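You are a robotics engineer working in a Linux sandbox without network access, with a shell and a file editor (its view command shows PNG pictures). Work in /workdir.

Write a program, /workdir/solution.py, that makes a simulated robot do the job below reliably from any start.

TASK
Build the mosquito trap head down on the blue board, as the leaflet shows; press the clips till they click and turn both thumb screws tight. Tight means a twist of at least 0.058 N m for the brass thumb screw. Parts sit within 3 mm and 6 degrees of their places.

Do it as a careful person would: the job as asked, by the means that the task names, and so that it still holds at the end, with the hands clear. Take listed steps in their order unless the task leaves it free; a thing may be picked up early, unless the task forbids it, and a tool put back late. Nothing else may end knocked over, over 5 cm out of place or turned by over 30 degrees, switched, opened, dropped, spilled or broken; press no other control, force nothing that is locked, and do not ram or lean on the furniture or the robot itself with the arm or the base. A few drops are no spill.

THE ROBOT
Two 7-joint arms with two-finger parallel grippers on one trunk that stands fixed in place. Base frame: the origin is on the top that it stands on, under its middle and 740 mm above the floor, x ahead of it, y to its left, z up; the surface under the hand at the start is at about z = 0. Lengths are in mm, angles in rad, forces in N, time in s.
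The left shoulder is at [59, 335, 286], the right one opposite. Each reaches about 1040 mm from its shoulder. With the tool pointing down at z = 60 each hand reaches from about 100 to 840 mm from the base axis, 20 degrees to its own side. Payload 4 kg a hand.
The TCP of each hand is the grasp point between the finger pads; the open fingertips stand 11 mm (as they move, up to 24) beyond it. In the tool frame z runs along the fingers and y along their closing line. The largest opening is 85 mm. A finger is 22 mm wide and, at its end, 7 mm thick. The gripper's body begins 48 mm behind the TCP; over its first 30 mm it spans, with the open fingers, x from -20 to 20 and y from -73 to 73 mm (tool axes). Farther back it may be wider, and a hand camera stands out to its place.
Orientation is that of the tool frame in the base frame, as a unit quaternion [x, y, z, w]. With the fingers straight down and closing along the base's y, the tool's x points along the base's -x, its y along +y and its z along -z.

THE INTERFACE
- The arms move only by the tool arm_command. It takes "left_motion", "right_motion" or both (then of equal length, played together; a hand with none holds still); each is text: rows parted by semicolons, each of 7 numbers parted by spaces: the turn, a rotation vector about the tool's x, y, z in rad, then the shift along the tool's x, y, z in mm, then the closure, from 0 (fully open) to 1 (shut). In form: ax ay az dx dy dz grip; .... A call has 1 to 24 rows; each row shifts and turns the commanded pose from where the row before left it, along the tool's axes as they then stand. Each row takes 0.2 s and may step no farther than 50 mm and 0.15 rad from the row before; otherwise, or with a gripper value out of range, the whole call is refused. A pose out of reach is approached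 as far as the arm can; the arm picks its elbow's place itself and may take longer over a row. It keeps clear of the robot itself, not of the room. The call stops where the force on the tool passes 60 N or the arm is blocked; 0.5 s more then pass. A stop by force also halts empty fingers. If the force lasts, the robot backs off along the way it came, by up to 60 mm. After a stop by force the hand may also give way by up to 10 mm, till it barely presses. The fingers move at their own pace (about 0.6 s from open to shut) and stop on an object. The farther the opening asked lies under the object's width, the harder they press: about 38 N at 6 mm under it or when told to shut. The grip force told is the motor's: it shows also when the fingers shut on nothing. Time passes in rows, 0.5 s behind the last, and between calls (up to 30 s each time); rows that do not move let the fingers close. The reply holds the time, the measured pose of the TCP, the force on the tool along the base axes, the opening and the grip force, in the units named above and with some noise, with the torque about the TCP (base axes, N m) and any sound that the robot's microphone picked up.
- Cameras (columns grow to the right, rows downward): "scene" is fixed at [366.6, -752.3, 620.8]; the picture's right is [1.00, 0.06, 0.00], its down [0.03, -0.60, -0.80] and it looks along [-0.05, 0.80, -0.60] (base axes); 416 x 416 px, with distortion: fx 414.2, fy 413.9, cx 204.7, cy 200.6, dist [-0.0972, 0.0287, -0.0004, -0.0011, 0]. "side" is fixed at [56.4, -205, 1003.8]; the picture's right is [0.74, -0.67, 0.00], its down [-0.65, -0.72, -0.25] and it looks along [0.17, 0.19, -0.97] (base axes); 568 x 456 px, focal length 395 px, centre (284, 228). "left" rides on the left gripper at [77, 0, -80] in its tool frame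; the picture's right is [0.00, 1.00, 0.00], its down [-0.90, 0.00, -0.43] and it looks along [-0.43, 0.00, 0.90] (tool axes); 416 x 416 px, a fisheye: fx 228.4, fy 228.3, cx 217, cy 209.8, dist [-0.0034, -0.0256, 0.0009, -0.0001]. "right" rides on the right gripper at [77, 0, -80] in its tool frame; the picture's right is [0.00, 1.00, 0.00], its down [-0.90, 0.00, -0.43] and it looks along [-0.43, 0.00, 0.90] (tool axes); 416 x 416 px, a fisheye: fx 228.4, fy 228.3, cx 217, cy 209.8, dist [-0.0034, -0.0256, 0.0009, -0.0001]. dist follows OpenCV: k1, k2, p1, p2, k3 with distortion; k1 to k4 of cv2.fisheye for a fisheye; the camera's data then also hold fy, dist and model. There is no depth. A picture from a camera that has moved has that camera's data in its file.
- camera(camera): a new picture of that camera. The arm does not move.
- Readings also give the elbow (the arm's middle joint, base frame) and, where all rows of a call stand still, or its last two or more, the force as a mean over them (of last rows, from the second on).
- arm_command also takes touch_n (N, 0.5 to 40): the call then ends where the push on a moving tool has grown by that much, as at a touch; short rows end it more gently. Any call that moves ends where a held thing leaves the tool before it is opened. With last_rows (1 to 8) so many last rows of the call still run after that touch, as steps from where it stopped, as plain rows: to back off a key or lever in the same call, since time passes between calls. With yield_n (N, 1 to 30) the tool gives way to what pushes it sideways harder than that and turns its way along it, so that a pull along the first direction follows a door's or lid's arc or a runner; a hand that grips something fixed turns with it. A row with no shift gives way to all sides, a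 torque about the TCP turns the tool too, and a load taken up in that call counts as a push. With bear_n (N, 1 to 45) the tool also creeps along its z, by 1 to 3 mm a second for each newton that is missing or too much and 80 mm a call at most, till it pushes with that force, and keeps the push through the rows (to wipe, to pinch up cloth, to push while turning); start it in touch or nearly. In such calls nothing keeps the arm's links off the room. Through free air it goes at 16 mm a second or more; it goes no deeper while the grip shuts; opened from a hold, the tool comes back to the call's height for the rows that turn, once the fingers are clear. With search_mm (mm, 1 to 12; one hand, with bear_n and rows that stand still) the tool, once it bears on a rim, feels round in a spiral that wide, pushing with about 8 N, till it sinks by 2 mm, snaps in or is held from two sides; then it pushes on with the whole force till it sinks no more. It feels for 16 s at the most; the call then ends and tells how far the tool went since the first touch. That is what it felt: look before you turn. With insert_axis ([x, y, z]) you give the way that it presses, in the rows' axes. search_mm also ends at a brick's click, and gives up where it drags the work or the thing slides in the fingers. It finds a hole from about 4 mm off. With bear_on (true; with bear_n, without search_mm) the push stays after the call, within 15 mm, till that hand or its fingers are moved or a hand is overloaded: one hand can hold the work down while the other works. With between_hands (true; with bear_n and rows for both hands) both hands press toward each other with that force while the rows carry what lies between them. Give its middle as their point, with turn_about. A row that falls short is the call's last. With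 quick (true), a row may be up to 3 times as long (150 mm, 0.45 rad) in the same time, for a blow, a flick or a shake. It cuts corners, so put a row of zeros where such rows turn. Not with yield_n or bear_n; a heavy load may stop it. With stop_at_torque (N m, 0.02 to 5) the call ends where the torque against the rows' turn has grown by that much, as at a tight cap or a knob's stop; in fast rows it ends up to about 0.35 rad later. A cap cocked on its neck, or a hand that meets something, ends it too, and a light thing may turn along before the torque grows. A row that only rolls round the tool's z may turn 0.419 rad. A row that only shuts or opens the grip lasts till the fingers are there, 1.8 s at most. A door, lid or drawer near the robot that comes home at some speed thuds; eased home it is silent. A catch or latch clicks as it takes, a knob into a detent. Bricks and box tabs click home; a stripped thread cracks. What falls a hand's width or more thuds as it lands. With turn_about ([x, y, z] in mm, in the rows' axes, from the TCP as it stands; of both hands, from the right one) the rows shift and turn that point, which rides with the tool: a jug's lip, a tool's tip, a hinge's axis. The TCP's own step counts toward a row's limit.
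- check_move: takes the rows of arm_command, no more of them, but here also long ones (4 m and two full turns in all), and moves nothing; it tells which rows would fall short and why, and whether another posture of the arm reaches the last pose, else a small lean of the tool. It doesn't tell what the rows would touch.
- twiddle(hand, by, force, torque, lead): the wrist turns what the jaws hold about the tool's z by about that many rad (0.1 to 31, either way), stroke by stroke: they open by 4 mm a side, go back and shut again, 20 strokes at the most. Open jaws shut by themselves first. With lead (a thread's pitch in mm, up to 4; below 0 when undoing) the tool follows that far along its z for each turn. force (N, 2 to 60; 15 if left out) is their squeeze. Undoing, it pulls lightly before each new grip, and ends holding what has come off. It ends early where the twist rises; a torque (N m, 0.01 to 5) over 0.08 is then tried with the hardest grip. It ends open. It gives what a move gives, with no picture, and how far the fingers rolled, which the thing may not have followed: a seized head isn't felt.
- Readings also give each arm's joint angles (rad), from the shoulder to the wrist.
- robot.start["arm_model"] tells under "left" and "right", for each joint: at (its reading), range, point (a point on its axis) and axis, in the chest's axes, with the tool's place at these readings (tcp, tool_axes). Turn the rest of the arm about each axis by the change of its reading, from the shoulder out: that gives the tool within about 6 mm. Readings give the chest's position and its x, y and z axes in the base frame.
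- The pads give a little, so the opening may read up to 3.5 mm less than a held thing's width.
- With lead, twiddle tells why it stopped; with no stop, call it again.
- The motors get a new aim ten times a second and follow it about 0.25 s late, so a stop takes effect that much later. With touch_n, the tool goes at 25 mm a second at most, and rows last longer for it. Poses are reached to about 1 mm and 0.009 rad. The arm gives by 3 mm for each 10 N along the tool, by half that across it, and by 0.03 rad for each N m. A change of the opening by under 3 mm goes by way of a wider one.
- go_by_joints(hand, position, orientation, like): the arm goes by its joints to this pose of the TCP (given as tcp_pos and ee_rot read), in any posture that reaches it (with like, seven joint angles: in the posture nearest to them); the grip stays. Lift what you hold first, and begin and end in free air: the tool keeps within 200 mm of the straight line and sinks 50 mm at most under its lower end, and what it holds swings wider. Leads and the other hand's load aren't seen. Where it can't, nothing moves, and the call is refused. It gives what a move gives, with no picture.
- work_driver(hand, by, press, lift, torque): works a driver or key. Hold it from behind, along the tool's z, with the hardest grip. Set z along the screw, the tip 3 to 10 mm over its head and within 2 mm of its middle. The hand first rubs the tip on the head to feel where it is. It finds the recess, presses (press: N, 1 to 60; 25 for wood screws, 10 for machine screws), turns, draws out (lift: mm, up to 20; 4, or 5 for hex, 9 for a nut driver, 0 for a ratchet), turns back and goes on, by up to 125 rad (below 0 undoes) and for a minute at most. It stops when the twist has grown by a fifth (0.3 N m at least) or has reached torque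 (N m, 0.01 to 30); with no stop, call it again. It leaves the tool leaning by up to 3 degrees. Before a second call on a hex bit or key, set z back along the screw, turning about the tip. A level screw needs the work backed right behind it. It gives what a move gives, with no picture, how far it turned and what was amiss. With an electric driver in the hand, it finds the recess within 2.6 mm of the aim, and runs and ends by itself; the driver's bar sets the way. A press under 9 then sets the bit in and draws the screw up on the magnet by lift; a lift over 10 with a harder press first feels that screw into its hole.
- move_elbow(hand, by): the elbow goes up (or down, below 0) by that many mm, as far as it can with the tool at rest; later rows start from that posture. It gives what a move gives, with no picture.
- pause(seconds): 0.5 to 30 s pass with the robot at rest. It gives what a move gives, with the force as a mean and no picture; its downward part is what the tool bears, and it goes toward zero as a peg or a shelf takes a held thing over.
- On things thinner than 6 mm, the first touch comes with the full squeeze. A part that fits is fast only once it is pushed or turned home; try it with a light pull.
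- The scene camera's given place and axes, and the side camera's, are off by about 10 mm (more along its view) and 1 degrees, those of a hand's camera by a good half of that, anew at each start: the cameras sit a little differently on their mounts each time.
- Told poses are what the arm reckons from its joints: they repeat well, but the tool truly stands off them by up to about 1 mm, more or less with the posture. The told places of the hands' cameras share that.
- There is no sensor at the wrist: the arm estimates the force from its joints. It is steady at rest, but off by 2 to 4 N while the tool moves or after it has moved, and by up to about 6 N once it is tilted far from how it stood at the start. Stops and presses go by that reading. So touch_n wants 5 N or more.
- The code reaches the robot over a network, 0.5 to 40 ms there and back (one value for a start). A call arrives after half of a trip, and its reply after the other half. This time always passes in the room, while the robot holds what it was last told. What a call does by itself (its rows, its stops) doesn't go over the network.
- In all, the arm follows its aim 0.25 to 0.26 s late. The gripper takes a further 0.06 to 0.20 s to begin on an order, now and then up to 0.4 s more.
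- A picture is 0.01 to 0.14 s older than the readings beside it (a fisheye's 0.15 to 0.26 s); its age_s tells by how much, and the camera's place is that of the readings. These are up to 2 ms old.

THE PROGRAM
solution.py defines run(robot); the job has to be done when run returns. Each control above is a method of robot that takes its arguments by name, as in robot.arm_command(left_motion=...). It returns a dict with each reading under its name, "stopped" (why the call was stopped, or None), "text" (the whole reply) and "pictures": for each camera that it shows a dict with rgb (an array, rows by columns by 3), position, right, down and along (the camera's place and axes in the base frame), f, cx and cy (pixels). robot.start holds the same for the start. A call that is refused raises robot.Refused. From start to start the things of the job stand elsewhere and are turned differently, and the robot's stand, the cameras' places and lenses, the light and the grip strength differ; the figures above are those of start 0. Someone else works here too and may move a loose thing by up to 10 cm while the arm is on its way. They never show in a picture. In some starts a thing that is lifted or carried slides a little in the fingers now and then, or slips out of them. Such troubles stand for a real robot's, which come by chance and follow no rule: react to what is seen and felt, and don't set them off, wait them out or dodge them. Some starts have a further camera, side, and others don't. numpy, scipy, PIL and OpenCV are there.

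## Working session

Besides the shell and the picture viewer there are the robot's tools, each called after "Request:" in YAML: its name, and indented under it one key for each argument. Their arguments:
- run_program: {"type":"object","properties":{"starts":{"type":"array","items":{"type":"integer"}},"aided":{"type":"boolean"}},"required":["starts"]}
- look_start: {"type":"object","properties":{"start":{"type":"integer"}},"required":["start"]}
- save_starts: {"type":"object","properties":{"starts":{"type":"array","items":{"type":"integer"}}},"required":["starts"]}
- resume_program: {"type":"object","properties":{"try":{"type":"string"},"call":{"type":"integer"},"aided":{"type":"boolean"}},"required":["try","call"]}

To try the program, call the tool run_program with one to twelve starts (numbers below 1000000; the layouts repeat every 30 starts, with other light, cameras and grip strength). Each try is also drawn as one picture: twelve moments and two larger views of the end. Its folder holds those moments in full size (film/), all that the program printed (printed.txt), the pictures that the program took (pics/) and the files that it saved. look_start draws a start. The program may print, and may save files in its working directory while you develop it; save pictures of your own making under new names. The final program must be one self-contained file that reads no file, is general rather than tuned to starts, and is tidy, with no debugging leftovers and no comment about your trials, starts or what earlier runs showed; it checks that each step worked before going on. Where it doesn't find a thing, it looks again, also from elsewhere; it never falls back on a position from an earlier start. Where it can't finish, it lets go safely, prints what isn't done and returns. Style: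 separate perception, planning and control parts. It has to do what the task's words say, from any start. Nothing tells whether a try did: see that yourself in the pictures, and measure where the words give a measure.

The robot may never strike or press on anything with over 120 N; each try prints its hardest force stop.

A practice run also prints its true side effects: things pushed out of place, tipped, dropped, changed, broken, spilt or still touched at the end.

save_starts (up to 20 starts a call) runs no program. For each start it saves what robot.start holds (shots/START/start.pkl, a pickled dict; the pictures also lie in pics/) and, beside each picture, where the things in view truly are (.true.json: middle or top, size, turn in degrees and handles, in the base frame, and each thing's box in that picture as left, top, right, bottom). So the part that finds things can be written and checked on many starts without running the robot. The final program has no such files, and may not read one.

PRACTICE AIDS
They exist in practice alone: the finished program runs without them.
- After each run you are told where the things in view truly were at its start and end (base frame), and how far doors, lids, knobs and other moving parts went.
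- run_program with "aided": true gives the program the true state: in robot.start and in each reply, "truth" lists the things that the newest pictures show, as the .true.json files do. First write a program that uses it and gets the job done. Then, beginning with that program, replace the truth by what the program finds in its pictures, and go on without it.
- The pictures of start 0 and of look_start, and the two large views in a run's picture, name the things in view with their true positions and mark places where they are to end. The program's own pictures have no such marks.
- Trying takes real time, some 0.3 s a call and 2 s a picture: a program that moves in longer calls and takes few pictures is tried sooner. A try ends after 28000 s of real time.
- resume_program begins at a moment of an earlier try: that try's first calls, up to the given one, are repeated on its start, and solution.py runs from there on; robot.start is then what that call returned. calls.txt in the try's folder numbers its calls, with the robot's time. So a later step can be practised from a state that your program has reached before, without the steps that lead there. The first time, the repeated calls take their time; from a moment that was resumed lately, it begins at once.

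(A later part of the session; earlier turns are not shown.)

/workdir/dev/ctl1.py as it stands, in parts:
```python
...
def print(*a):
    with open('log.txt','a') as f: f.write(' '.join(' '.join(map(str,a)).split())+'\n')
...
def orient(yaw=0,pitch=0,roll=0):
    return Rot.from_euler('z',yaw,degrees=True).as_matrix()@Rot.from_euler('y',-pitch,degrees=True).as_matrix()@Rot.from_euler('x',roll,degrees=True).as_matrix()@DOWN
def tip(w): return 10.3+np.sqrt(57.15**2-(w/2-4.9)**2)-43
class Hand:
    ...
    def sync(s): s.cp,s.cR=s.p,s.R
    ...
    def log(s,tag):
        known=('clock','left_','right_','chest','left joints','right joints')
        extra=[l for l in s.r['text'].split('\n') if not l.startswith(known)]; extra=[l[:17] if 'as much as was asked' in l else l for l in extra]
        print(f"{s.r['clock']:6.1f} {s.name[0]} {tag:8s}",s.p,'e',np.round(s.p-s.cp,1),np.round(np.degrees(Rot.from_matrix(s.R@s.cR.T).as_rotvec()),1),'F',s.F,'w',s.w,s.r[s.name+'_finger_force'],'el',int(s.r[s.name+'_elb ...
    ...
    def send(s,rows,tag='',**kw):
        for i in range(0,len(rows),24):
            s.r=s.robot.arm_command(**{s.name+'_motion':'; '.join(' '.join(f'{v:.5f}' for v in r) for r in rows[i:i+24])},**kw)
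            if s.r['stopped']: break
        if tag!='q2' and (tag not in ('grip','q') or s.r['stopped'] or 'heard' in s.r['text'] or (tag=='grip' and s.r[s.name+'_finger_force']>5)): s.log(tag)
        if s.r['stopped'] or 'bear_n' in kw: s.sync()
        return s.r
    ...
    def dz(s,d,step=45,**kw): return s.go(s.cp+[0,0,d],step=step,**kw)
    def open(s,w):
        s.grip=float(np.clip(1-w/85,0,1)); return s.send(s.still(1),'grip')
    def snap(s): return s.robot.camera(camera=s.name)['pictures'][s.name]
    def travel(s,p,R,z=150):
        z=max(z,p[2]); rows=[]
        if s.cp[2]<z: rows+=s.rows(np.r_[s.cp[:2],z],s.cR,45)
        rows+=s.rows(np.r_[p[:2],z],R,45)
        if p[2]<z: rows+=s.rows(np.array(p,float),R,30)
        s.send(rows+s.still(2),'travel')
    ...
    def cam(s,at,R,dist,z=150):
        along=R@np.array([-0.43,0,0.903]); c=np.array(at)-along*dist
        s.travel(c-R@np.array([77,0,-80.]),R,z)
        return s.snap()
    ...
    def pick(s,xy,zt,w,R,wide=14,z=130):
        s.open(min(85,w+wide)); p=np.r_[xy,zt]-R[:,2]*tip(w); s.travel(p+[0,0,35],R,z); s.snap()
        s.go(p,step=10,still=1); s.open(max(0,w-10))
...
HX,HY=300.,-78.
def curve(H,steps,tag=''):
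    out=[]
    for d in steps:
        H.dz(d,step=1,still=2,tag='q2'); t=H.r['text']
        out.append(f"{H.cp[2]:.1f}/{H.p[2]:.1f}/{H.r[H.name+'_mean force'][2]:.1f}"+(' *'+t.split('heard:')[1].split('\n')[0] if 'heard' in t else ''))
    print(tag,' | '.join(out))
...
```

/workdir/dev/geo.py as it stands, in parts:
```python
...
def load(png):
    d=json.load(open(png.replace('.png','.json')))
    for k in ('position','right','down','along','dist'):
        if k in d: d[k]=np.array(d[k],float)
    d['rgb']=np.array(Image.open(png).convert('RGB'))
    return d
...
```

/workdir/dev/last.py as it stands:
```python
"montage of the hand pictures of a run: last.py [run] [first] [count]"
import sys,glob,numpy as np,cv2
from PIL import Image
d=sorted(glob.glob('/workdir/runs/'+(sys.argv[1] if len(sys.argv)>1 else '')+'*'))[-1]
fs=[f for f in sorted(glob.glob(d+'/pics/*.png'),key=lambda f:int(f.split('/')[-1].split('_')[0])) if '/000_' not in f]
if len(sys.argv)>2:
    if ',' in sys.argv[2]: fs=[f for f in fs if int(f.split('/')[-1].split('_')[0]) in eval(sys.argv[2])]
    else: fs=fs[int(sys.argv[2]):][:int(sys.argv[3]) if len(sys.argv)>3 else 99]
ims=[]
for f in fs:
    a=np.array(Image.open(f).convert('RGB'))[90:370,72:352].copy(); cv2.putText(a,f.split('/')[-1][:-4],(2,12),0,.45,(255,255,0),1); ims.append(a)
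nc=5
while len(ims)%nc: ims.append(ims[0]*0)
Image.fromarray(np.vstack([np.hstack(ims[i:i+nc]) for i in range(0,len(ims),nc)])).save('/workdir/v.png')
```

View /workdir/start0/pics/000_scene.png

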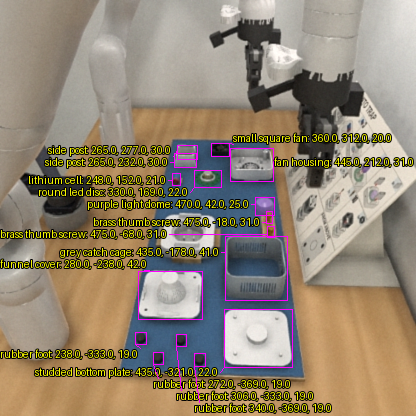

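View /workdir/p_screws.png

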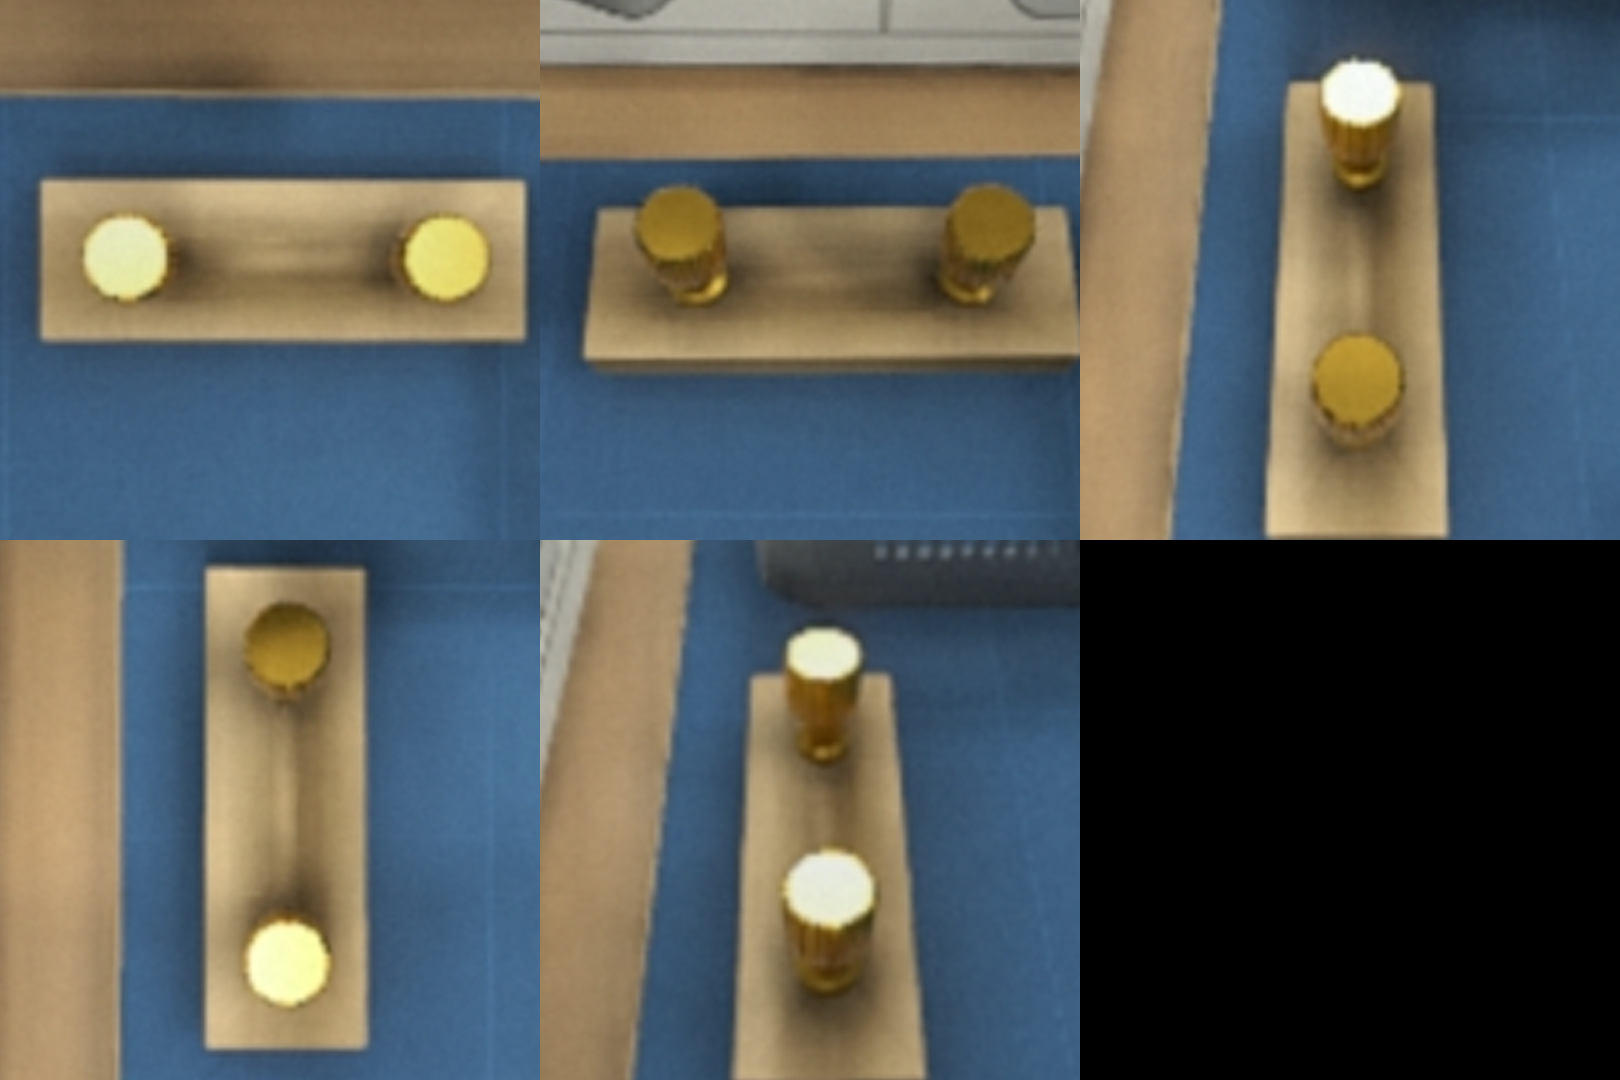

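View /workdir/p_cage.png

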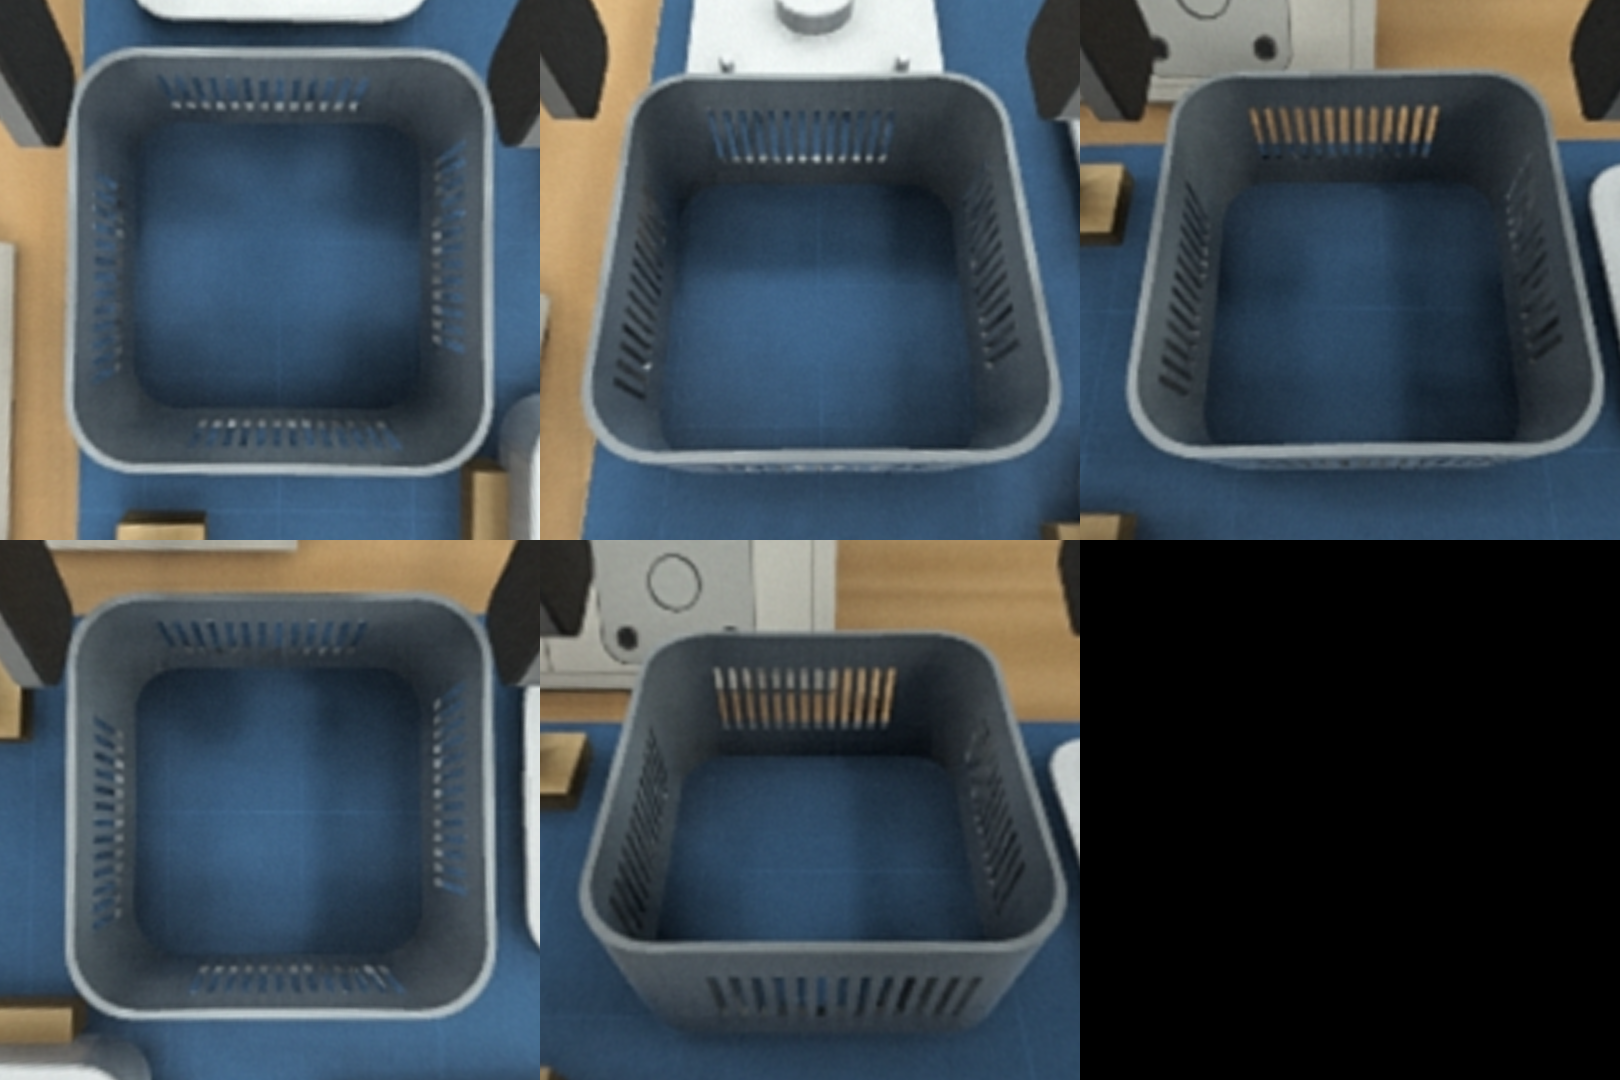

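View /workdir/p_feet.png

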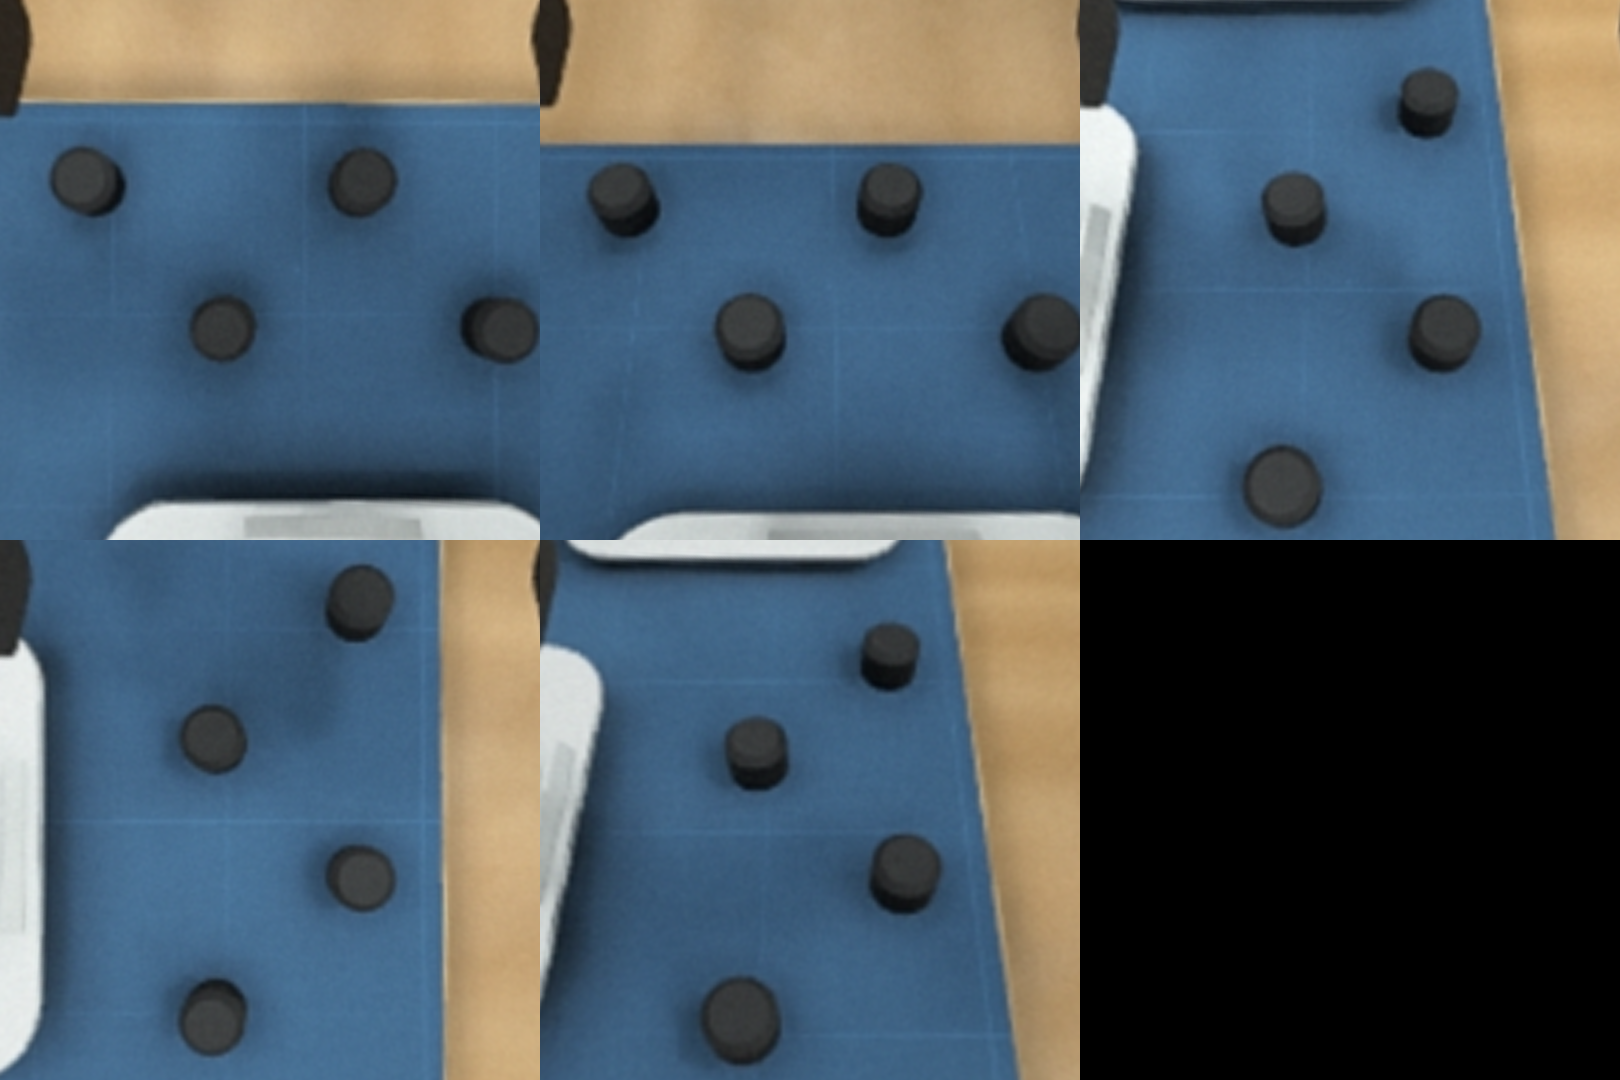

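```bash
cd /workdir; cat runs/011_start0/log.txt | tail -30; ls runs/011_start0 runs/011_start0/pics | head -100; tail -5 runs/011_start0/calls.txt
```

```text
fan
152.1 l travel [360.5 311.4 72.7] e [ 0.5 -0.6 -0.1] [ 0.1 -0.2 0.1] F [-1.7 0.2 0.8] w 64.4 0.1 el 425
153.6 l go [359.5 311.5 36.9] e [-0.5 -0.5 -0.9] [ 0. -0.1 0.1] F [-1.3 -0.3 0.8] w 64.4 0.0 el 412
154.7 l grip [360.5 311.5 37.4] e [ 0.5 -0.5 -0.4] [ 0. -0.1 0.1] F [-1.2 -0.5 0.5] w 50.1 32.6 el 413
158.7 l travel [299.8 -78.3 141.3] e [-0.2 -0.3 -0.5] [ 0.1 -0.1 0.1] F [-1.1 -0.4 0.5] w 50.1 32.2 el 192
163.6 l set [299.6 -77.6 108.6] e [-0.4 0.4 -0.7] [ 0.1 -0.2 0.1] F [1.1 0.7 1.2] w 50.1 31.8 el 179
166.9 l grip [299. -78.1 153.4] e [-1. -0.1 -0.9] [ 0.1 -0.2 0.1] F [-1.5 -0.3 -0.2] w 0.0 30.5 el 196
168.2 l travel [299.2 -77.9 126.9] e [-0.8 0.1 -0.8] [ 0.1 -0.2 0.1] F [-0.5 -0.4 -0.4] w 0.0 30.2 el 186
170.8 l press5 [299.7 -78.3 119.9] e [-0.3 -0.3 14.2] [ 0.1 -0.1 0.1] F [-1. 0.2 0.6] w 0.0 30.9 el 183 ['stopped in row 11']
172.4 l press8 [299.8 -78.4 119.9] e [ 0.1 -0.1 22. ] [0. 0. 0.] F [-0.3 0. 0.7] w 0.0 27.9 el 183 ['stopped in row 6 ']
174.6 l press12 [299.7 -78.6 119.9] e [-0.1 -0.2 22. ] [0. 0. 0.] F [-0.9 -0.1 1.6] w 0.0 27.8 el 183 ['stopped in row 8 ']
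177.0 l press16 [299.7 -78.3 119.9] e [ 0. 0.3 22. ] [0. 0. 0.] F [-1.3 0.7 0.9] w 0.0 28.0 el 183 ['stopped in row 9 ']
180.0 l press22 [299.8 -78.6 119.9] e [ 0.1 -0.3 22. ] [0. 0. 0.] F [-0.4 0.6 0.3] w 0.0 28.0 el 183 ['stopped in row 13']
186.0 l travel [380.8 200.6 249.3] e [ 0.8 0.6 -0.7] [-0.1 0.1 -0.2] F [-0.6 0.1 -0.2] w 70.0 0.0 el 380
cover
189.6 r travel [ 279.1 -237.6 114.3] e [-0.9 0.4 -0.4] [ 0.1 -0.1 0. ] F [-0.7 1. -0.2] w 41.7 0.1 el -396
191.1 r go [ 279.3 -237.4 79.1] e [-0.7 0.6 -0.6] [ 0.1 -0.1 0. ] F [-0.2 0.7 0.1] w 41.7 0.0 el -378
192.1 r grip [ 279.5 -237.4 79.3] e [-0.5 0.6 -0.4] [ 0. -0.1 0. ] F [-0.7 0.5 0.8] w 30.0 37.6 el -378
194.0 r travel [ 279.9 -237.2 200. ] e [-0.1 0.8 0. ] [ 0.1 -0.1 0. ] F [ 0.4 0.9 -1.9] w 30.0 37.5 el -373
196.4 l travel [323.5 38. 195.7] e [ 43.5 117.5 39.3] [24.8 24.4 31.5] F [-0.4 -2.4 0.5] w 70.0 0.0 el 418 ['left hand out of reach, approached as far as the arm can: row 9 (row 9: joint 4, 7 at its end (1 is at the shoulder); short by 20.0 mm and 0.122 rad)']
201.2 l travel [333.3 286. 383.9] e [-46.7 86. 133.9] [24.6 24.5 31.2] F [-1.6 0.7 -1. ] w 70.0 0.1 el 359
203.3 r travel [299.3 -77.4 182.4] e [-0.7 0.6 -0.3] [ 0.1 -0.1 0. ] F [ 0.1 1.5 -0.1] w 30.0 37.9 el -330
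206.3 r set [299.5 -77.3 165.6] e [-0.5 0.7 -0.1] [0.1 0. 0. ] F [-0.3 0.8 0.2] w 30.0 37.9 el -324
209.6 r grip [299.3 -77.2 195.4] e [-0.7 0.8 -0.3] [0.1 0. 0. ] F [ 0.2 1.6 -1.1] w 0.0 30.3 el -334
210.9 r travel [299.6 -77.5 185.6] e [-0.4 0.5 -0.1] [ 0.1 -0.1 0. ] F [-1. 2. 1.3] w 0.0 29.9 el -331
213.7 r press5 [299.3 -77.9 177.2] e [-0.7 0.1 13.5] [0.1 0. 0. ] F [-0.7 1.7 2.9] w 0.0 27.9 el -329 ['stopped in row 12']
215.2 r press8 [299.4 -77.7 177.2] e [ 0.1 0.2 22. ] [0. 0. 0.] F [-0.4 2. 2.6] w 0.0 30.1 el -329 ['stopped in row 5 ']
216.9 r press12 [299.4 -77.6 177.2] e [ 0. 0.1 22. ] [0. 0. 0.] F [-0.4 1.1 2.8] w 0.0 27.8 el -329 ['stopped in row 6 ']
219.0 r press16 [299.6 -77.4 177.2] e [ 0.2 0.2 22. ] [0. 0. 0.] F [-0.1 1.2 2.6] w 0.0 27.8 el -329 ['stopped in row 8 ']
221.5 r press22 [300. -77. 177.1] e [ 0.4 0.4 21.9] [0. 0. 0.] F [-1.2 0.9 2.1] w 0.0 27.5 el -329 ['stopped in row 10']
runs/011_start0:
calls.txt
film
film.png
log.txt
pics
printed.txt
solution.py

runs/011_start0/pics:
000_left.json
000_left.png
000_right.json
000_right.png
000_scene.json
000_scene.png
000_side.json
000_side.png
006_left.json
006_left.png
011_left.json
011_left.png
016_left.json
016_left.png
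027_left.json
027_left.png
031_left.json
031_left.png
036_left.json
036_left.png
040_left.json
040_left.png
049_left.json
049_left.png
053_left.json
053_left.png
058_left.json
058_left.png
063_left.json
063_left.png
071_left.json
071_left.png
075_left.json
075_left.png
080_left.json
080_left.png
084_left.json
084_left.png
093_left.json
093_left.png
097_left.json
097_left.png
101_left.json
101_left.png
106_left.json
106_left.png
114_left.json
114_left.png
118_left.json
118_left.png
122_left.json
122_left.png
127_left.json
127_left.png
135_left.json
135_left.png
139_left.json
139_left.png
143_left.json
143_left.png
148_left.json
148_left.png
161_left.json
161_left.png
165_right.json
165_right.png
170_right.json
170_right.png
172_left.json
172_left.png
176_right.json
176_right.png
180_right.json
180_right.png
192_right.json
192_right.png
158 221.5 s arm_command
159 222.2 s arm_command
160 223.6 s arm_command
161 224.7 s arm_command
162 224.7 s camera
```

```bash
cd /workdir; cat dev/ctl1.py > solution.py; cat >> solution.py <<'EOF'
def tw(H,**kw):
    H.r=H.robot.twiddle(hand=H.name,**kw); H.sync(); H.grip=1-H.w/85; H.log('twiddle'); print(kw,H.r[H.name+'_torque'],H.r[H.name+'_joint angles'])
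def run(robot):
    R=Hand(robot,'right'); O=orient(0)
    R.open(50); R.cam([HX,HY,110],O,170,z=200)
    R.pick([475,-68],37,14,orient(90),wide=14,z=200); R.dz(25,step=5,still=2); R.snap()
    xy=[HX-41,HY-41]
    R.travel([*xy,109.5+23+tip(14)+6],O,200); R.snap()
    curve(R,[-2,-2,-2,-1,-1,-1],'screw')
    R.dz(-12,step=1,touch_n=5,tag='touch'); R.snap()
    tw(R,by=6.3,force=15,torque=0.07,lead=1.); R.snap()
    tw(R,by=31,force=15,torque=0.07,lead=1.); R.snap()
EOF
```

```text
(no output)
```

Request:
resume_program:
  try: "011_start0"
  call: 162

```text
start 0: the program ran to its end; ended at 251 s after 24 calls; force stops 0; side effects: none; picture: runs/012_start0/film.png
truly, at the start (base frame, mm): small square fan middle [360.0, 312.0, 20.0], turned -90.0 degrees; funnel cover middle [280.0, -238.0, 42.0], turned -90.0 degrees; lithium cell middle [248.0, 152.0, 21.0], turned -90.0 degrees; round led disc middle [330.0, 169.0, 22.0], turned -90.0 degrees; purple light dome middle [470.0, 42.0, 25.0], turned -90.0 degrees; side post middle [265.0, 232.0, 30.0], turned -90.0 degrees; side post middle [265.0, 277.0, 30.0], turned -90.0 degrees; fan housing middle [445.0, 212.0, 31.0], turned -90.0 degrees; brass thumb screw middle [475.0, -18.0, 31.0], turned -90.0 degrees; brass thumb screw middle [475.0, -68.0, 31.0], turned -90.0 degrees; grey catch cage middle [435.0, -178.0, 41.0], turned -90.0 degrees; studded bottom plate middle [435.0, -321.0, 22.0], turned -90.0 degrees; rubber foot middle [238.0, -333.0, 19.0], turned -90.0 degrees; rubber foot middle [272.0, -369.0, 19.0], turned -90.0 degrees; rubber foot middle [306.0, -333.0, 19.0], turned -90.0 degrees; rubber foot middle [340.0, -369.0, 19.0], turned -90.0 degrees
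truly, at the end (base frame, mm): small square fan middle [301.0, -78.0, 89.0], turned -90.0 degrees; funnel cover middle [300.0, -78.0, 125.0], turned -90.0 degrees; lithium cell middle [300.0, -78.0, 25.0], turned -90.0 degrees; round led disc middle [300.0, -78.0, 46.0], turned -90.0 degrees; purple light dome middle [300.0, -78.0, 52.0], turned -90.0 degrees; side post middle [300.0, -124.0, 59.0], turned -90.0 degrees; side post middle [301.0, -32.0, 59.0], turned -90.0 degrees; fan housing middle [300.0, -78.0, 88.0], turned -90.0 degrees; brass thumb screw middle [475.0, -18.0, 31.0], turned -90.0 degrees; brass thumb screw middle [475.0, -68.0, 31.0], turned -90.0 degrees; grey catch cage middle [435.0, -178.0, 41.0], turned -90.0 degrees; studded bottom plate middle [435.0, -321.0, 22.0], turned -90.0 degrees; rubber foot middle [238.0, -333.0, 19.0], turned -90.0 degrees; rubber foot middle [272.0, -369.0, 19.0], turned -90.0 degrees; rubber foot middle [306.0, -333.0, 19.0], turned -90.0 degrees; rubber foot middle [340.0, -369.0, 19.0], turned -90.0 degrees
```

```bash
cd /workdir; ls runs; cat runs/012_start0/log.txt; cat runs/012_start0/printed.txt; python dev/last.py 012
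```

```text
003_start0
004_start0
005_start0
006_start0
007_start0
008_start0
009_start0
010_start0
011_start0
012_start0
227.1 r travel [304. -78.8 183.9] e [ 0.1 -0.8 0.4] [-0.3 -0.1 0. ] F [-2. 0.1 0.8] w 50.1 0.1 el -330
231.4 r travel [468.4 -69.2 199.8] e [ -6.6 -1.2 103.4] [-0.2 0.1 -3.9] F [-0.7 1.8 1.1] w 28.0 0.2 el -344 ['right hand out of reach, approached as far as the arm can: row 12 (row 12: joint 6, 7 at its end (1 is at the shoulder); short by 8.0 mm and 0.07 rad)']
232.9 r go [467.9 -68.5 164.5] e [ -7.1 -0.5 103.1] [-0.2 0. -3.9] F [0.4 0.5 1.4] w 28.0 0.1 el -358
235.9 r go [467.9 -69.3 189.9] e [ -7.1 -1.3 103.5] [-0.3 0. -3.6] F [-1. 2.6 -0.1] w 3.9 0.1 el -348
236.6 r travel [466.2 -68.8 217.6] e [207.2 50.2 54.7] [-0.3 0. 86. ] F [-0.2 1.3 0.2] w 3.9 0.1 el -345 ['right hand out of reach, approached as far as the arm can: row 1 (row 1: joint 6, 7 at its end (1 is at the shoulder); short by 10.0 mm and 0.0 rad)']
screw 160.9/215.5/1.2 | 158.9/213.5/1.5 | 156.9/211.5/1.4 | 155.9/210.4/0.9 | 154.9/209.2/0.7 | 153.9/208.2/0.6
246.7 r touch [466.4 -68.5 196.8] e [207.4 50.5 54.9] [-0.3 0. 85.9] F [-0.2 0.9 0.5] w 3.9 0.1 el -353
248.8 r twiddle [466.4 -68.5 196.8] e [0. 0. 0.] [0. 0. 0.] F [-0.2 1.2 0.4] w 0.0 30.0 el -353 ['fingers rolled: 0.0', 'strokes: 0', 'stopped: the jaws are shut, and hold nothing']
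{'by': 6.3, 'force': 15, 'torque': 0.07, 'lead': 1.0} [-0.23, 0.06, 0.1] [-0.021, 1.372, -1.983, 1.524, 1.379, 1.986, 3.058]
250.8 r twiddle [466.4 -68.6 196.8] e [0. 0. 0.] [0. 0. 0.] F [-0.1 1.1 0.2] w 0.0 30.5 el -353 ['fingers rolled: 0.0', 'strokes: 0', 'stopped: the jaws are shut, and hold nothing']
{'by': 31, 'force': 15, 'torque': 0.07, 'lead': 1.0} [-0.11, 0.1, 0.13] [-0.021, 1.372, -1.983, 1.524, 1.379, 1.986, 3.058]
```

View /workdir/v.png

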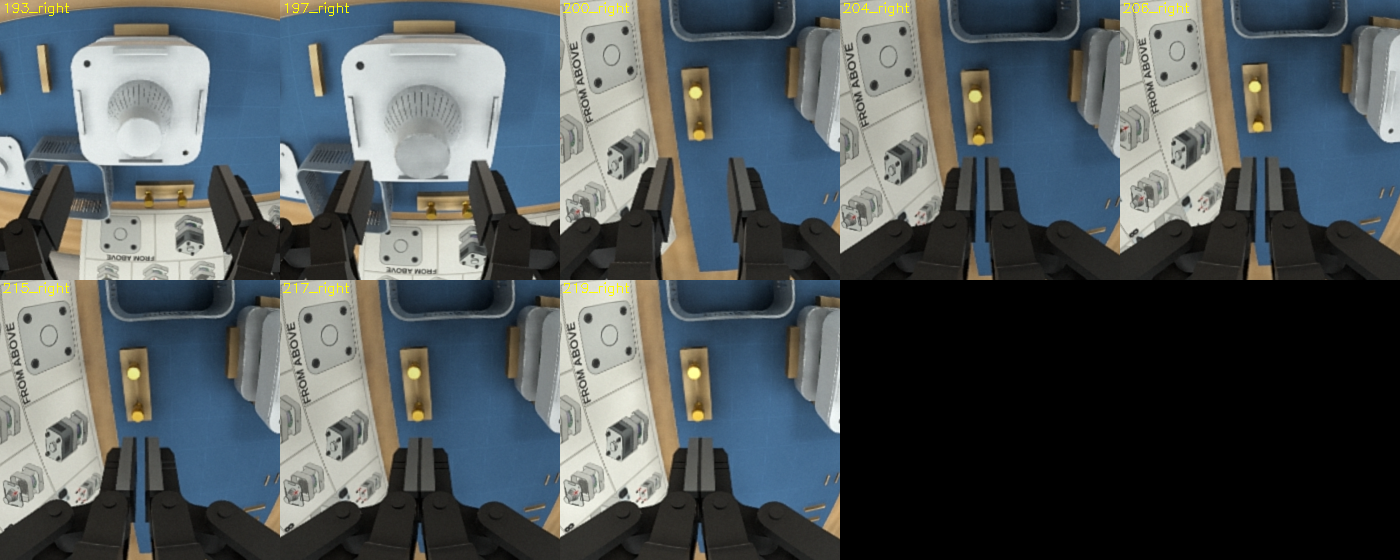

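```bash
cd /workdir; sed -i 's/R.pick(\[475,-68\],37,14,orient(90)/R.pick([475,-68],37,14,O/; s/R.open(50); R.cam(\[HX,HY,110\],O,170,z=200)/R.r=robot.move_elbow(hand="right",by=100); R.sync(); R.log("elbow"); print(R.r["right_joint angles"])/' solution.py; tail -12 solution.py
```

```text
def tw(H,**kw):
    H.r=H.robot.twiddle(hand=H.name,**kw); H.sync(); H.grip=1-H.w/85; H.log('twiddle'); print(kw,H.r[H.name+'_torque'],H.r[H.name+'_joint angles'])
def run(robot):
    R=Hand(robot,'right'); O=orient(0)
    R.r=robot.move_elbow(hand="right",by=100); R.sync(); R.log("elbow"); print(R.r["right_joint angles"])
    R.pick([475,-68],37,14,O,wide=14,z=200); R.dz(25,step=5,still=2); R.snap()
    xy=[HX-41,HY-41]
    R.travel([*xy,109.5+23+tip(14)+6],O,200); R.snap()
    curve(R,[-2,-2,-2,-1,-1,-1],'screw')
    R.dz(-12,step=1,touch_n=5,tag='touch'); R.snap()
    tw(R,by=6.3,force=15,torque=0.07,lead=1.); R.snap()
    tw(R,by=31,force=15,torque=0.07,lead=1.); R.snap()
```

Request:
resume_program:
  try: "011_start0"
  call: 162

```text
start 0: the program ran to its end; ended at 334 s after 22 calls; force stops 0; side effects: none; picture: runs/013_start0/film.png
truly, at the start (base frame, mm): small square fan middle [360.0, 312.0, 20.0], turned -90.0 degrees; funnel cover middle [280.0, -238.0, 42.0], turned -90.0 degrees; lithium cell middle [248.0, 152.0, 21.0], turned -90.0 degrees; round led disc middle [330.0, 169.0, 22.0], turned -90.0 degrees; purple light dome middle [470.0, 42.0, 25.0], turned -90.0 degrees; side post middle [265.0, 232.0, 30.0], turned -90.0 degrees; side post middle [265.0, 277.0, 30.0], turned -90.0 degrees; fan housing middle [445.0, 212.0, 31.0], turned -90.0 degrees; brass thumb screw middle [475.0, -18.0, 31.0], turned -90.0 degrees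; brass thumb screw middle [475.0, -68.0, 31.0], turned -90.0 degrees; grey catch cage middle [435.0, -178.0, 41.0], turned -90.0 degrees; studded bottom plate middle [435.0, -321.0, 22.0], turned -90.0 degrees; rubber foot middle [238.0, -333.0, 19.0], turned -90.0 degrees; rubber foot middle [272.0, -369.0, 19.0], turned -90.0 degrees; rubber foot middle [306.0, -333.0, 19.0], turned -90.0 degrees; rubber foot middle [340.0, -369.0, 19.0], turned -90.0 degrees
truly, at the end (base frame, mm): small square fan middle [300.0, -78.0, 89.0], turned -90.0 degrees; funnel cover middle [299.0, -79.0, 125.0], turned -90.0 degrees; side post middle [299.0, -124.0, 59.0], turned -90.0 degrees; side post middle [300.0, -32.0, 59.0], turned -90.0 degrees; fan housing middle [299.0, -78.0, 88.0], turned -90.0 degrees; brass thumb screw middle [475.0, -18.0, 31.0], turned -90.0 degrees; brass thumb screw middle [259.0, -119.0, 119.0], turned 69.0 degrees; grey catch cage middle [435.0, -178.0, 41.0], turned -90.0 degrees; studded bottom plate middle [435.0, -321.0, 22.0], turned -90.0 degrees; rubber foot middle [238.0, -333.0, 19.0], turned -90.0 degrees; rubber foot middle [272.0, -369.0, 19.0], turned -90.0 degrees; rubber foot middle [306.0, -333.0, 19.0], turned -90.0 degrees; rubber foot middle [340.0, -369.0, 19.0], turned -90.0 degrees; lamp head middle [299.0, -78.0, 32.0], turned -90.0 degrees; blue work board middle [360.0, -3.0, 13.0], turned -90.0 degrees; trap leaflet middle [634.0, 23.0, 133.0], turned -91.0 degrees
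```

```bash
cd /workdir; cat runs/013_start0/log.txt; cat runs/013_start0/printed.txt; python dev/last.py 013
```

```text
226.2 r elbow [299.4 -77.3 213.2] e [0. 0. 0.] [0. 0. 0.] F [-0.7 1. 0.3] w 70.0 0.0 el -311 ['right hand out of reach, approached as far as the arm can: row 1']
[0.215, 0.288, -0.737, 1.936, 0.229, 1.0, 2.086]
229.8 r travel [474.7 -68.1 95.7] e [-0.3 -0.1 -0.7] [0. 0.3 0. ] F [-1. 0.8 1.5] w 28.0 0.0 el -273
231.3 r go [474.9 -68.9 60.3] e [-0.1 -0.9 -1.1] [-0.1 0.3 0. ] F [-0.7 1.3 1.1] w 28.0 0.0 el -263
232.4 r grip [474.9 -68.8 60.3] e [-0.1 -0.8 -1.1] [0. 0.3 0. ] F [-0.6 1.9 1.1] w 14.0 32.4 el -263
234.3 r go [475.5 -68.4 85.5] e [ 0.5 -0.4 -0.9] [0. 0.3 0. ] F [ 0.5 0.9 -1.4] w 14.0 32.6 el -270
237.2 r travel [ 258.8 -119.5 162.6] e [-0.2 -0.5 -0.3] [0. 0.3 0.1] F [-1.1 1.2 2.1] w 14.0 32.8 el -318
screw 160.9/161.3/1.4 | 158.9/158.8/0.9 | 156.9/156.7/1.1 | 155.9/155.6/0.4 | 154.9/154.7/0.5 | 153.9/153.6/-0.1
246.0 r touch [ 259.7 -119.4 151. ] e [ 0.7 -0.4 9.1] [0. 0.3 0. ] F [-0.1 0.1 1.6] w 14.0 32.6 el -314 ['stopped in row 5 ']
267.9 r twiddle [ 260.3 -119.4 150.3] e [0. 0. 0.] [0. 0. 0.] F [-1.8 0.7 -0.5] w 21.6 0.0 el -277 ['fingers rolled: 6.301', 'strokes: 3']
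{'by': 6.3, 'force': 15, 'torque': 0.07, 'lead': 1.0} [-0.14, -0.28, 0.1] [0.716, 0.209, -0.11, 2.22, 0.038, 0.716, -0.867]
333.9 r twiddle [ 258.9 -119.7 148.5] e [0. 0. 0.] [0. 0. 0.] F [-1. 1.2 -0.2] w 21.6 0.0 el 8 ['fingers rolled: 16.057', 'strokes: 6']
{'by': 31, 'force': 15, 'torque': 0.07, 'lead': 1.0} [-0.18, -0.17, -0.06] [1.838, 0.96, 1.857, 2.262, -0.93, 1.388, -3.056]
```

View /workdir/v.png

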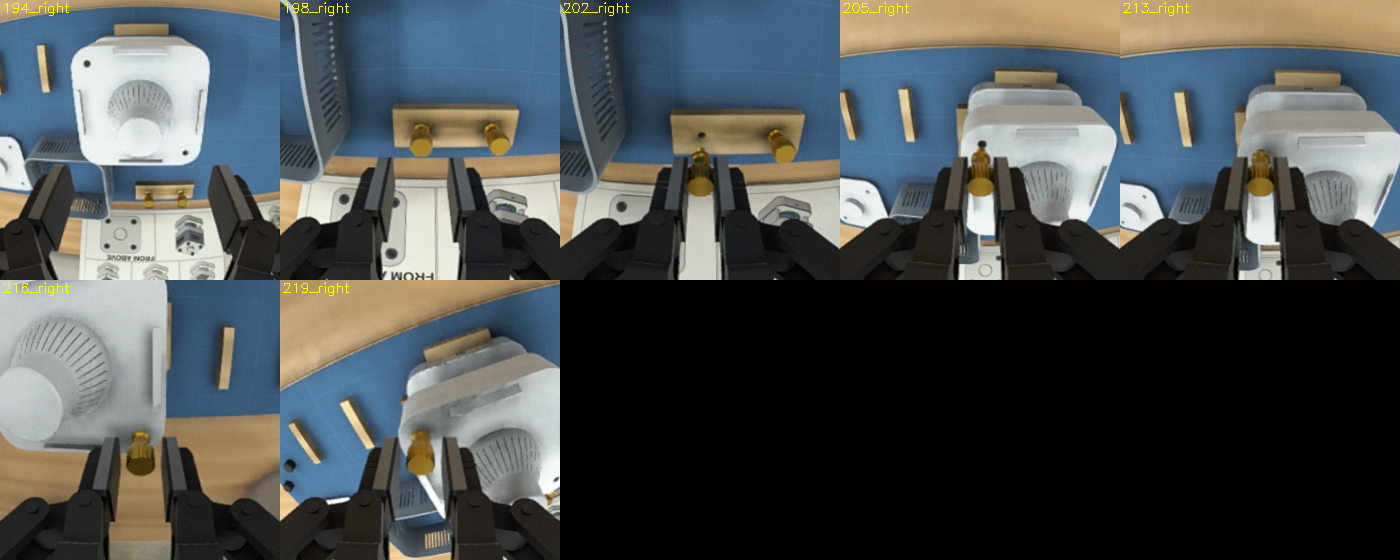

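```bash
cd /workdir; tail -12 runs/013_start0/calls.txt; python - <<'EOF'
import pickle,json
d=pickle.load(open('shots/0/start.pkl','rb'))
print(json.dumps(d['arm_model'])[:2500])
print(open('shots/0/pics/000_scene.true.json').read()[:700])
EOF
```

```text
173 238.5 s arm_command
174 239.8 s arm_command
175 241.1 s arm_command
176 242.2 s arm_command
177 243.3 s arm_command
178 244.4 s arm_command
179 246.0 s arm_command
180 246.0 s camera
181 267.9 s twiddle
182 267.9 s camera
183 333.9 s twiddle
184 333.9 s camera
{"left": {"at": [-0.1124, 0.36442, -0.75451, 1.6146, 0.25813, 1.26589, 2.45341], "range": [[-3.05433, 3.05433], [-2.19911, 2.19911], [-3.05433, 3.05433], [0.03491, 2.53073], [-3.05433, 3.05433], [-2.04204, 2.04204], [-3.05433, 3.05433]], "point": [[60.0, 330.0, -128.3], [59.4, 335.3, 0.0], [133.2, 350.1, 196.6], [204.2, 353.4, 394.7], [354.3, 222.1, 333.7], [432.2, 157.9, 301.9], [432.0, 157.7, 134.4]], "axis": [[0.0, 0.0, -1.0], [-0.1121, 0.9937, 0.0], [0.3542, 0.04, 0.9343], [0.5542, 0.7957, -0.2442], [0.737, -0.6055, -0.3003], [0.6346, 0.7728, -0.0007], [-0.0005, -0.0005, -1.0]], "slides": [false, false, false, false, false, false, false], "tcp": [432.0, 157.6, -7.6], "tool_axes": [[-1.0, -0.0006, 0.0005], [-0.0006, 1.0, -0.0005], [-0.0005, -0.0005, -1.0]]}, "right": {"at": [-0.39095, 0.56723, -1.09397, 1.41564, 0.50108, 1.45543, 2.4487], "range": [[-3.05433, 3.05433], [-2.19911, 2.19911], [-3.05433, 3.05433], [0.03491, 2.53073], [-3.05433, 3.05433], [-2.04204, 2.04204], [-3.05433, 3.05433]], "point": [[60.0, -330.0, -128.3], [58.0, -335.0, 0.0], [160.0, -383.9, 177.5], [261.2, -422.5, 358.0], [417.3, -285.7, 337.4], [498.2, -218.4, 325.4], [498.4, -218.0, 158.0]], "axis": [[0.0, 0.0, 1.0], [0.381, 0.9246, 0.0], [-0.4967, 0.2047, -0.8434], [-0.518, 0.7098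, 0.4773], [-0.7648, -0.6343, 0.1132], [-0.6384, 0.7697, 0.0001], [-0.0015, -0.0014, 1.0]], "slides": [false, false, false, false, false, false, false], "tcp": [498.6, -217.8, 15.9], "tool_axes": [[-1.0, 0.0005, -0.0015], [0.0005, 1.0, 0.0014], [0.0015, 0.0014, -1.0]]}}
{"time_s": 0.0, "things": [{"name": "small square fan", "centre": [360.0, 312.0, 20.0], "size": [50.0, 50.0, 15.0], "yaw": -90.0, "tilt": 0, "foot_top_z": [12.0, 27.0], "box": [211, 143, 229, 156]}, {"name": "funnel cover", "centre": [280.0, -238.0, 42.0], "size": [110.0, 110.0, 56.0], "yaw": -90.0, "tilt": 0, "foot_top_z": [14.0, 70.0], "box": [138, 271, 202, 319]}, {"name": "lithium cell", "centre": [248.0, 152.0, 21.0], "size": [35.0, 18.0, 18.0], "yaw": -90.0, "tilt": 11, "foot_top_z": [10.0, 31.0], "box": [172, 173, 180, 185]}, {"name": "round led disc", "centre": [330.0, 169.0, 22.0], "size": [72.0, 72.0, 20.0], "yaw": -90.0, "tilt": 0, "foot_top_z": [12.0, 32.0], "box": [194, 170, 221
```

```bash
cd /workdir; cat dev/ctl1.py > solution.py; cat >> solution.py <<'EOF'
def tw(H,**kw):
    H.r=H.robot.twiddle(hand=H.name,**kw); H.sync(); H.grip=1-H.w/85; H.log('twiddle'); print(kw,H.r[H.name+'_torque'],H.r[H.name+'_joint angles'])
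def tru(H):
    r=H.robot.camera(camera=H.name); T=r['truth']; T=T['things'] if isinstance(T,dict) else T
    print('   truth',[(t['name'][:12],t['centre'],t['yaw']) for t in T if t['centre'][2]>100])
def roll(H,a,dz=0,**kw):
    n=int(np.ceil(abs(a)/.41)); rows=[[0,0,a/n,0,0,dz/n,H.grip]]*n
    H.cR=H.cR@Rot.from_rotvec([0,0,a]).as_matrix(); H.cp=H.cp+H.cR[:,2]*dz
    H.send(rows,'roll',**kw); print('   ',H.r[H.name+'_torque'],H.r[H.name+'_joint angles'])
def run(robot):
    R=Hand(robot,'right'); R.cp=np.array([259,-119,151.]); R.cR=orient(0); R.sync(); R.grip=1-11.5/85; tru(R)
    for i in range(9):
        R.open(11.5); roll(R,3.9,.4,stop_at_torque=.05); st=R.r['stopped']
        R.open(22); a=(Rot.from_matrix(R.cR@orient(0).T).as_rotvec()[2])%(2*np.pi)-2*np.pi
        roll(R,a); tru(R)
        if st: break
    tw(R,by=3,force=15,torque=0.06,lead=.7); tru(R)
    tw(R,by=3,force=15,torque=0.08,lead=.7); tru(R)
    tw(R,by=3,force=15,torque=0.1,lead=.7); tru(R)
    tw(R,by=3,force=15,torque=0.14,lead=.7); tru(R)
EOF
```

```text
(no output)
```

Request:
resume_program:
  try: "013_start0"
  call: 180
  aided: true

```text
start 0: the program ran to its end; ended at 324 s after 19 calls; force stops 0; side effects: none; picture: runs/014_start0/film.png
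truly, at the start (base frame, mm): small square fan middle [360.0, 312.0, 20.0], turned -90.0 degrees; funnel cover middle [280.0, -238.0, 42.0], turned -90.0 degrees; lithium cell middle [248.0, 152.0, 21.0], turned -90.0 degrees; round led disc middle [330.0, 169.0, 22.0], turned -90.0 degrees; purple light dome middle [470.0, 42.0, 25.0], turned -90.0 degrees; side post middle [265.0, 232.0, 30.0], turned -90.0 degrees; side post middle [265.0, 277.0, 30.0], turned -90.0 degrees; fan housing middle [445.0, 212.0, 31.0], turned -90.0 degrees; brass thumb screw middle [475.0, -18.0, 31.0], turned -90.0 degrees; brass thumb screw middle [475.0, -68.0, 31.0], turned -90.0 degrees; grey catch cage middle [435.0, -178.0, 41.0], turned -90.0 degrees; studded bottom plate middle [435.0, -321.0, 22.0], turned -90.0 degrees; rubber foot middle [238.0, -333.0, 19.0], turned -90.0 degrees; rubber foot middle [272.0, -369.0, 19.0], turned -90.0 degrees; rubber foot middle [306.0, -333.0, 19.0], turned -90.0 degrees; rubber foot middle [340.0, -369.0, 19.0], turned -90.0 degrees
truly, at the end (base frame, mm): funnel cover middle [299.0, -79.0, 125.0], turned -90.0 degrees; side post middle [299.0, -125.0, 59.0], turned -90.0 degrees; side post middle [299.0, -33.0, 59.0], turned -90.0 degrees; fan housing middle [299.0, -79.0, 88.0], turned -90.0 degrees; brass thumb screw middle [475.0, -18.0, 31.0], turned -90.0 degrees; brass thumb screw middle [259.0, -120.0, 120.0], turned 65.0 degrees; grey catch cage middle [435.0, -178.0, 41.0], turned -90.0 degrees; studded bottom plate middle [435.0, -321.0, 22.0], turned -90.0 degrees; rubber foot middle [238.0, -333.0, 19.0], turned -90.0 degrees; rubber foot middle [272.0, -369.0, 19.0], turned -90.0 degrees; rubber foot middle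 [306.0, -333.0, 19.0], turned -90.0 degrees; rubber foot middle [340.0, -369.0, 19.0], turned -90.0 degrees; lamp head middle [299.0, -79.0, 32.0], turned -90.0 degrees; blue work board middle [360.0, -3.0, 13.0], turned -90.0 degrees; trap leaflet middle [634.0, 23.0, 133.0], turned -91.0 degrees
```

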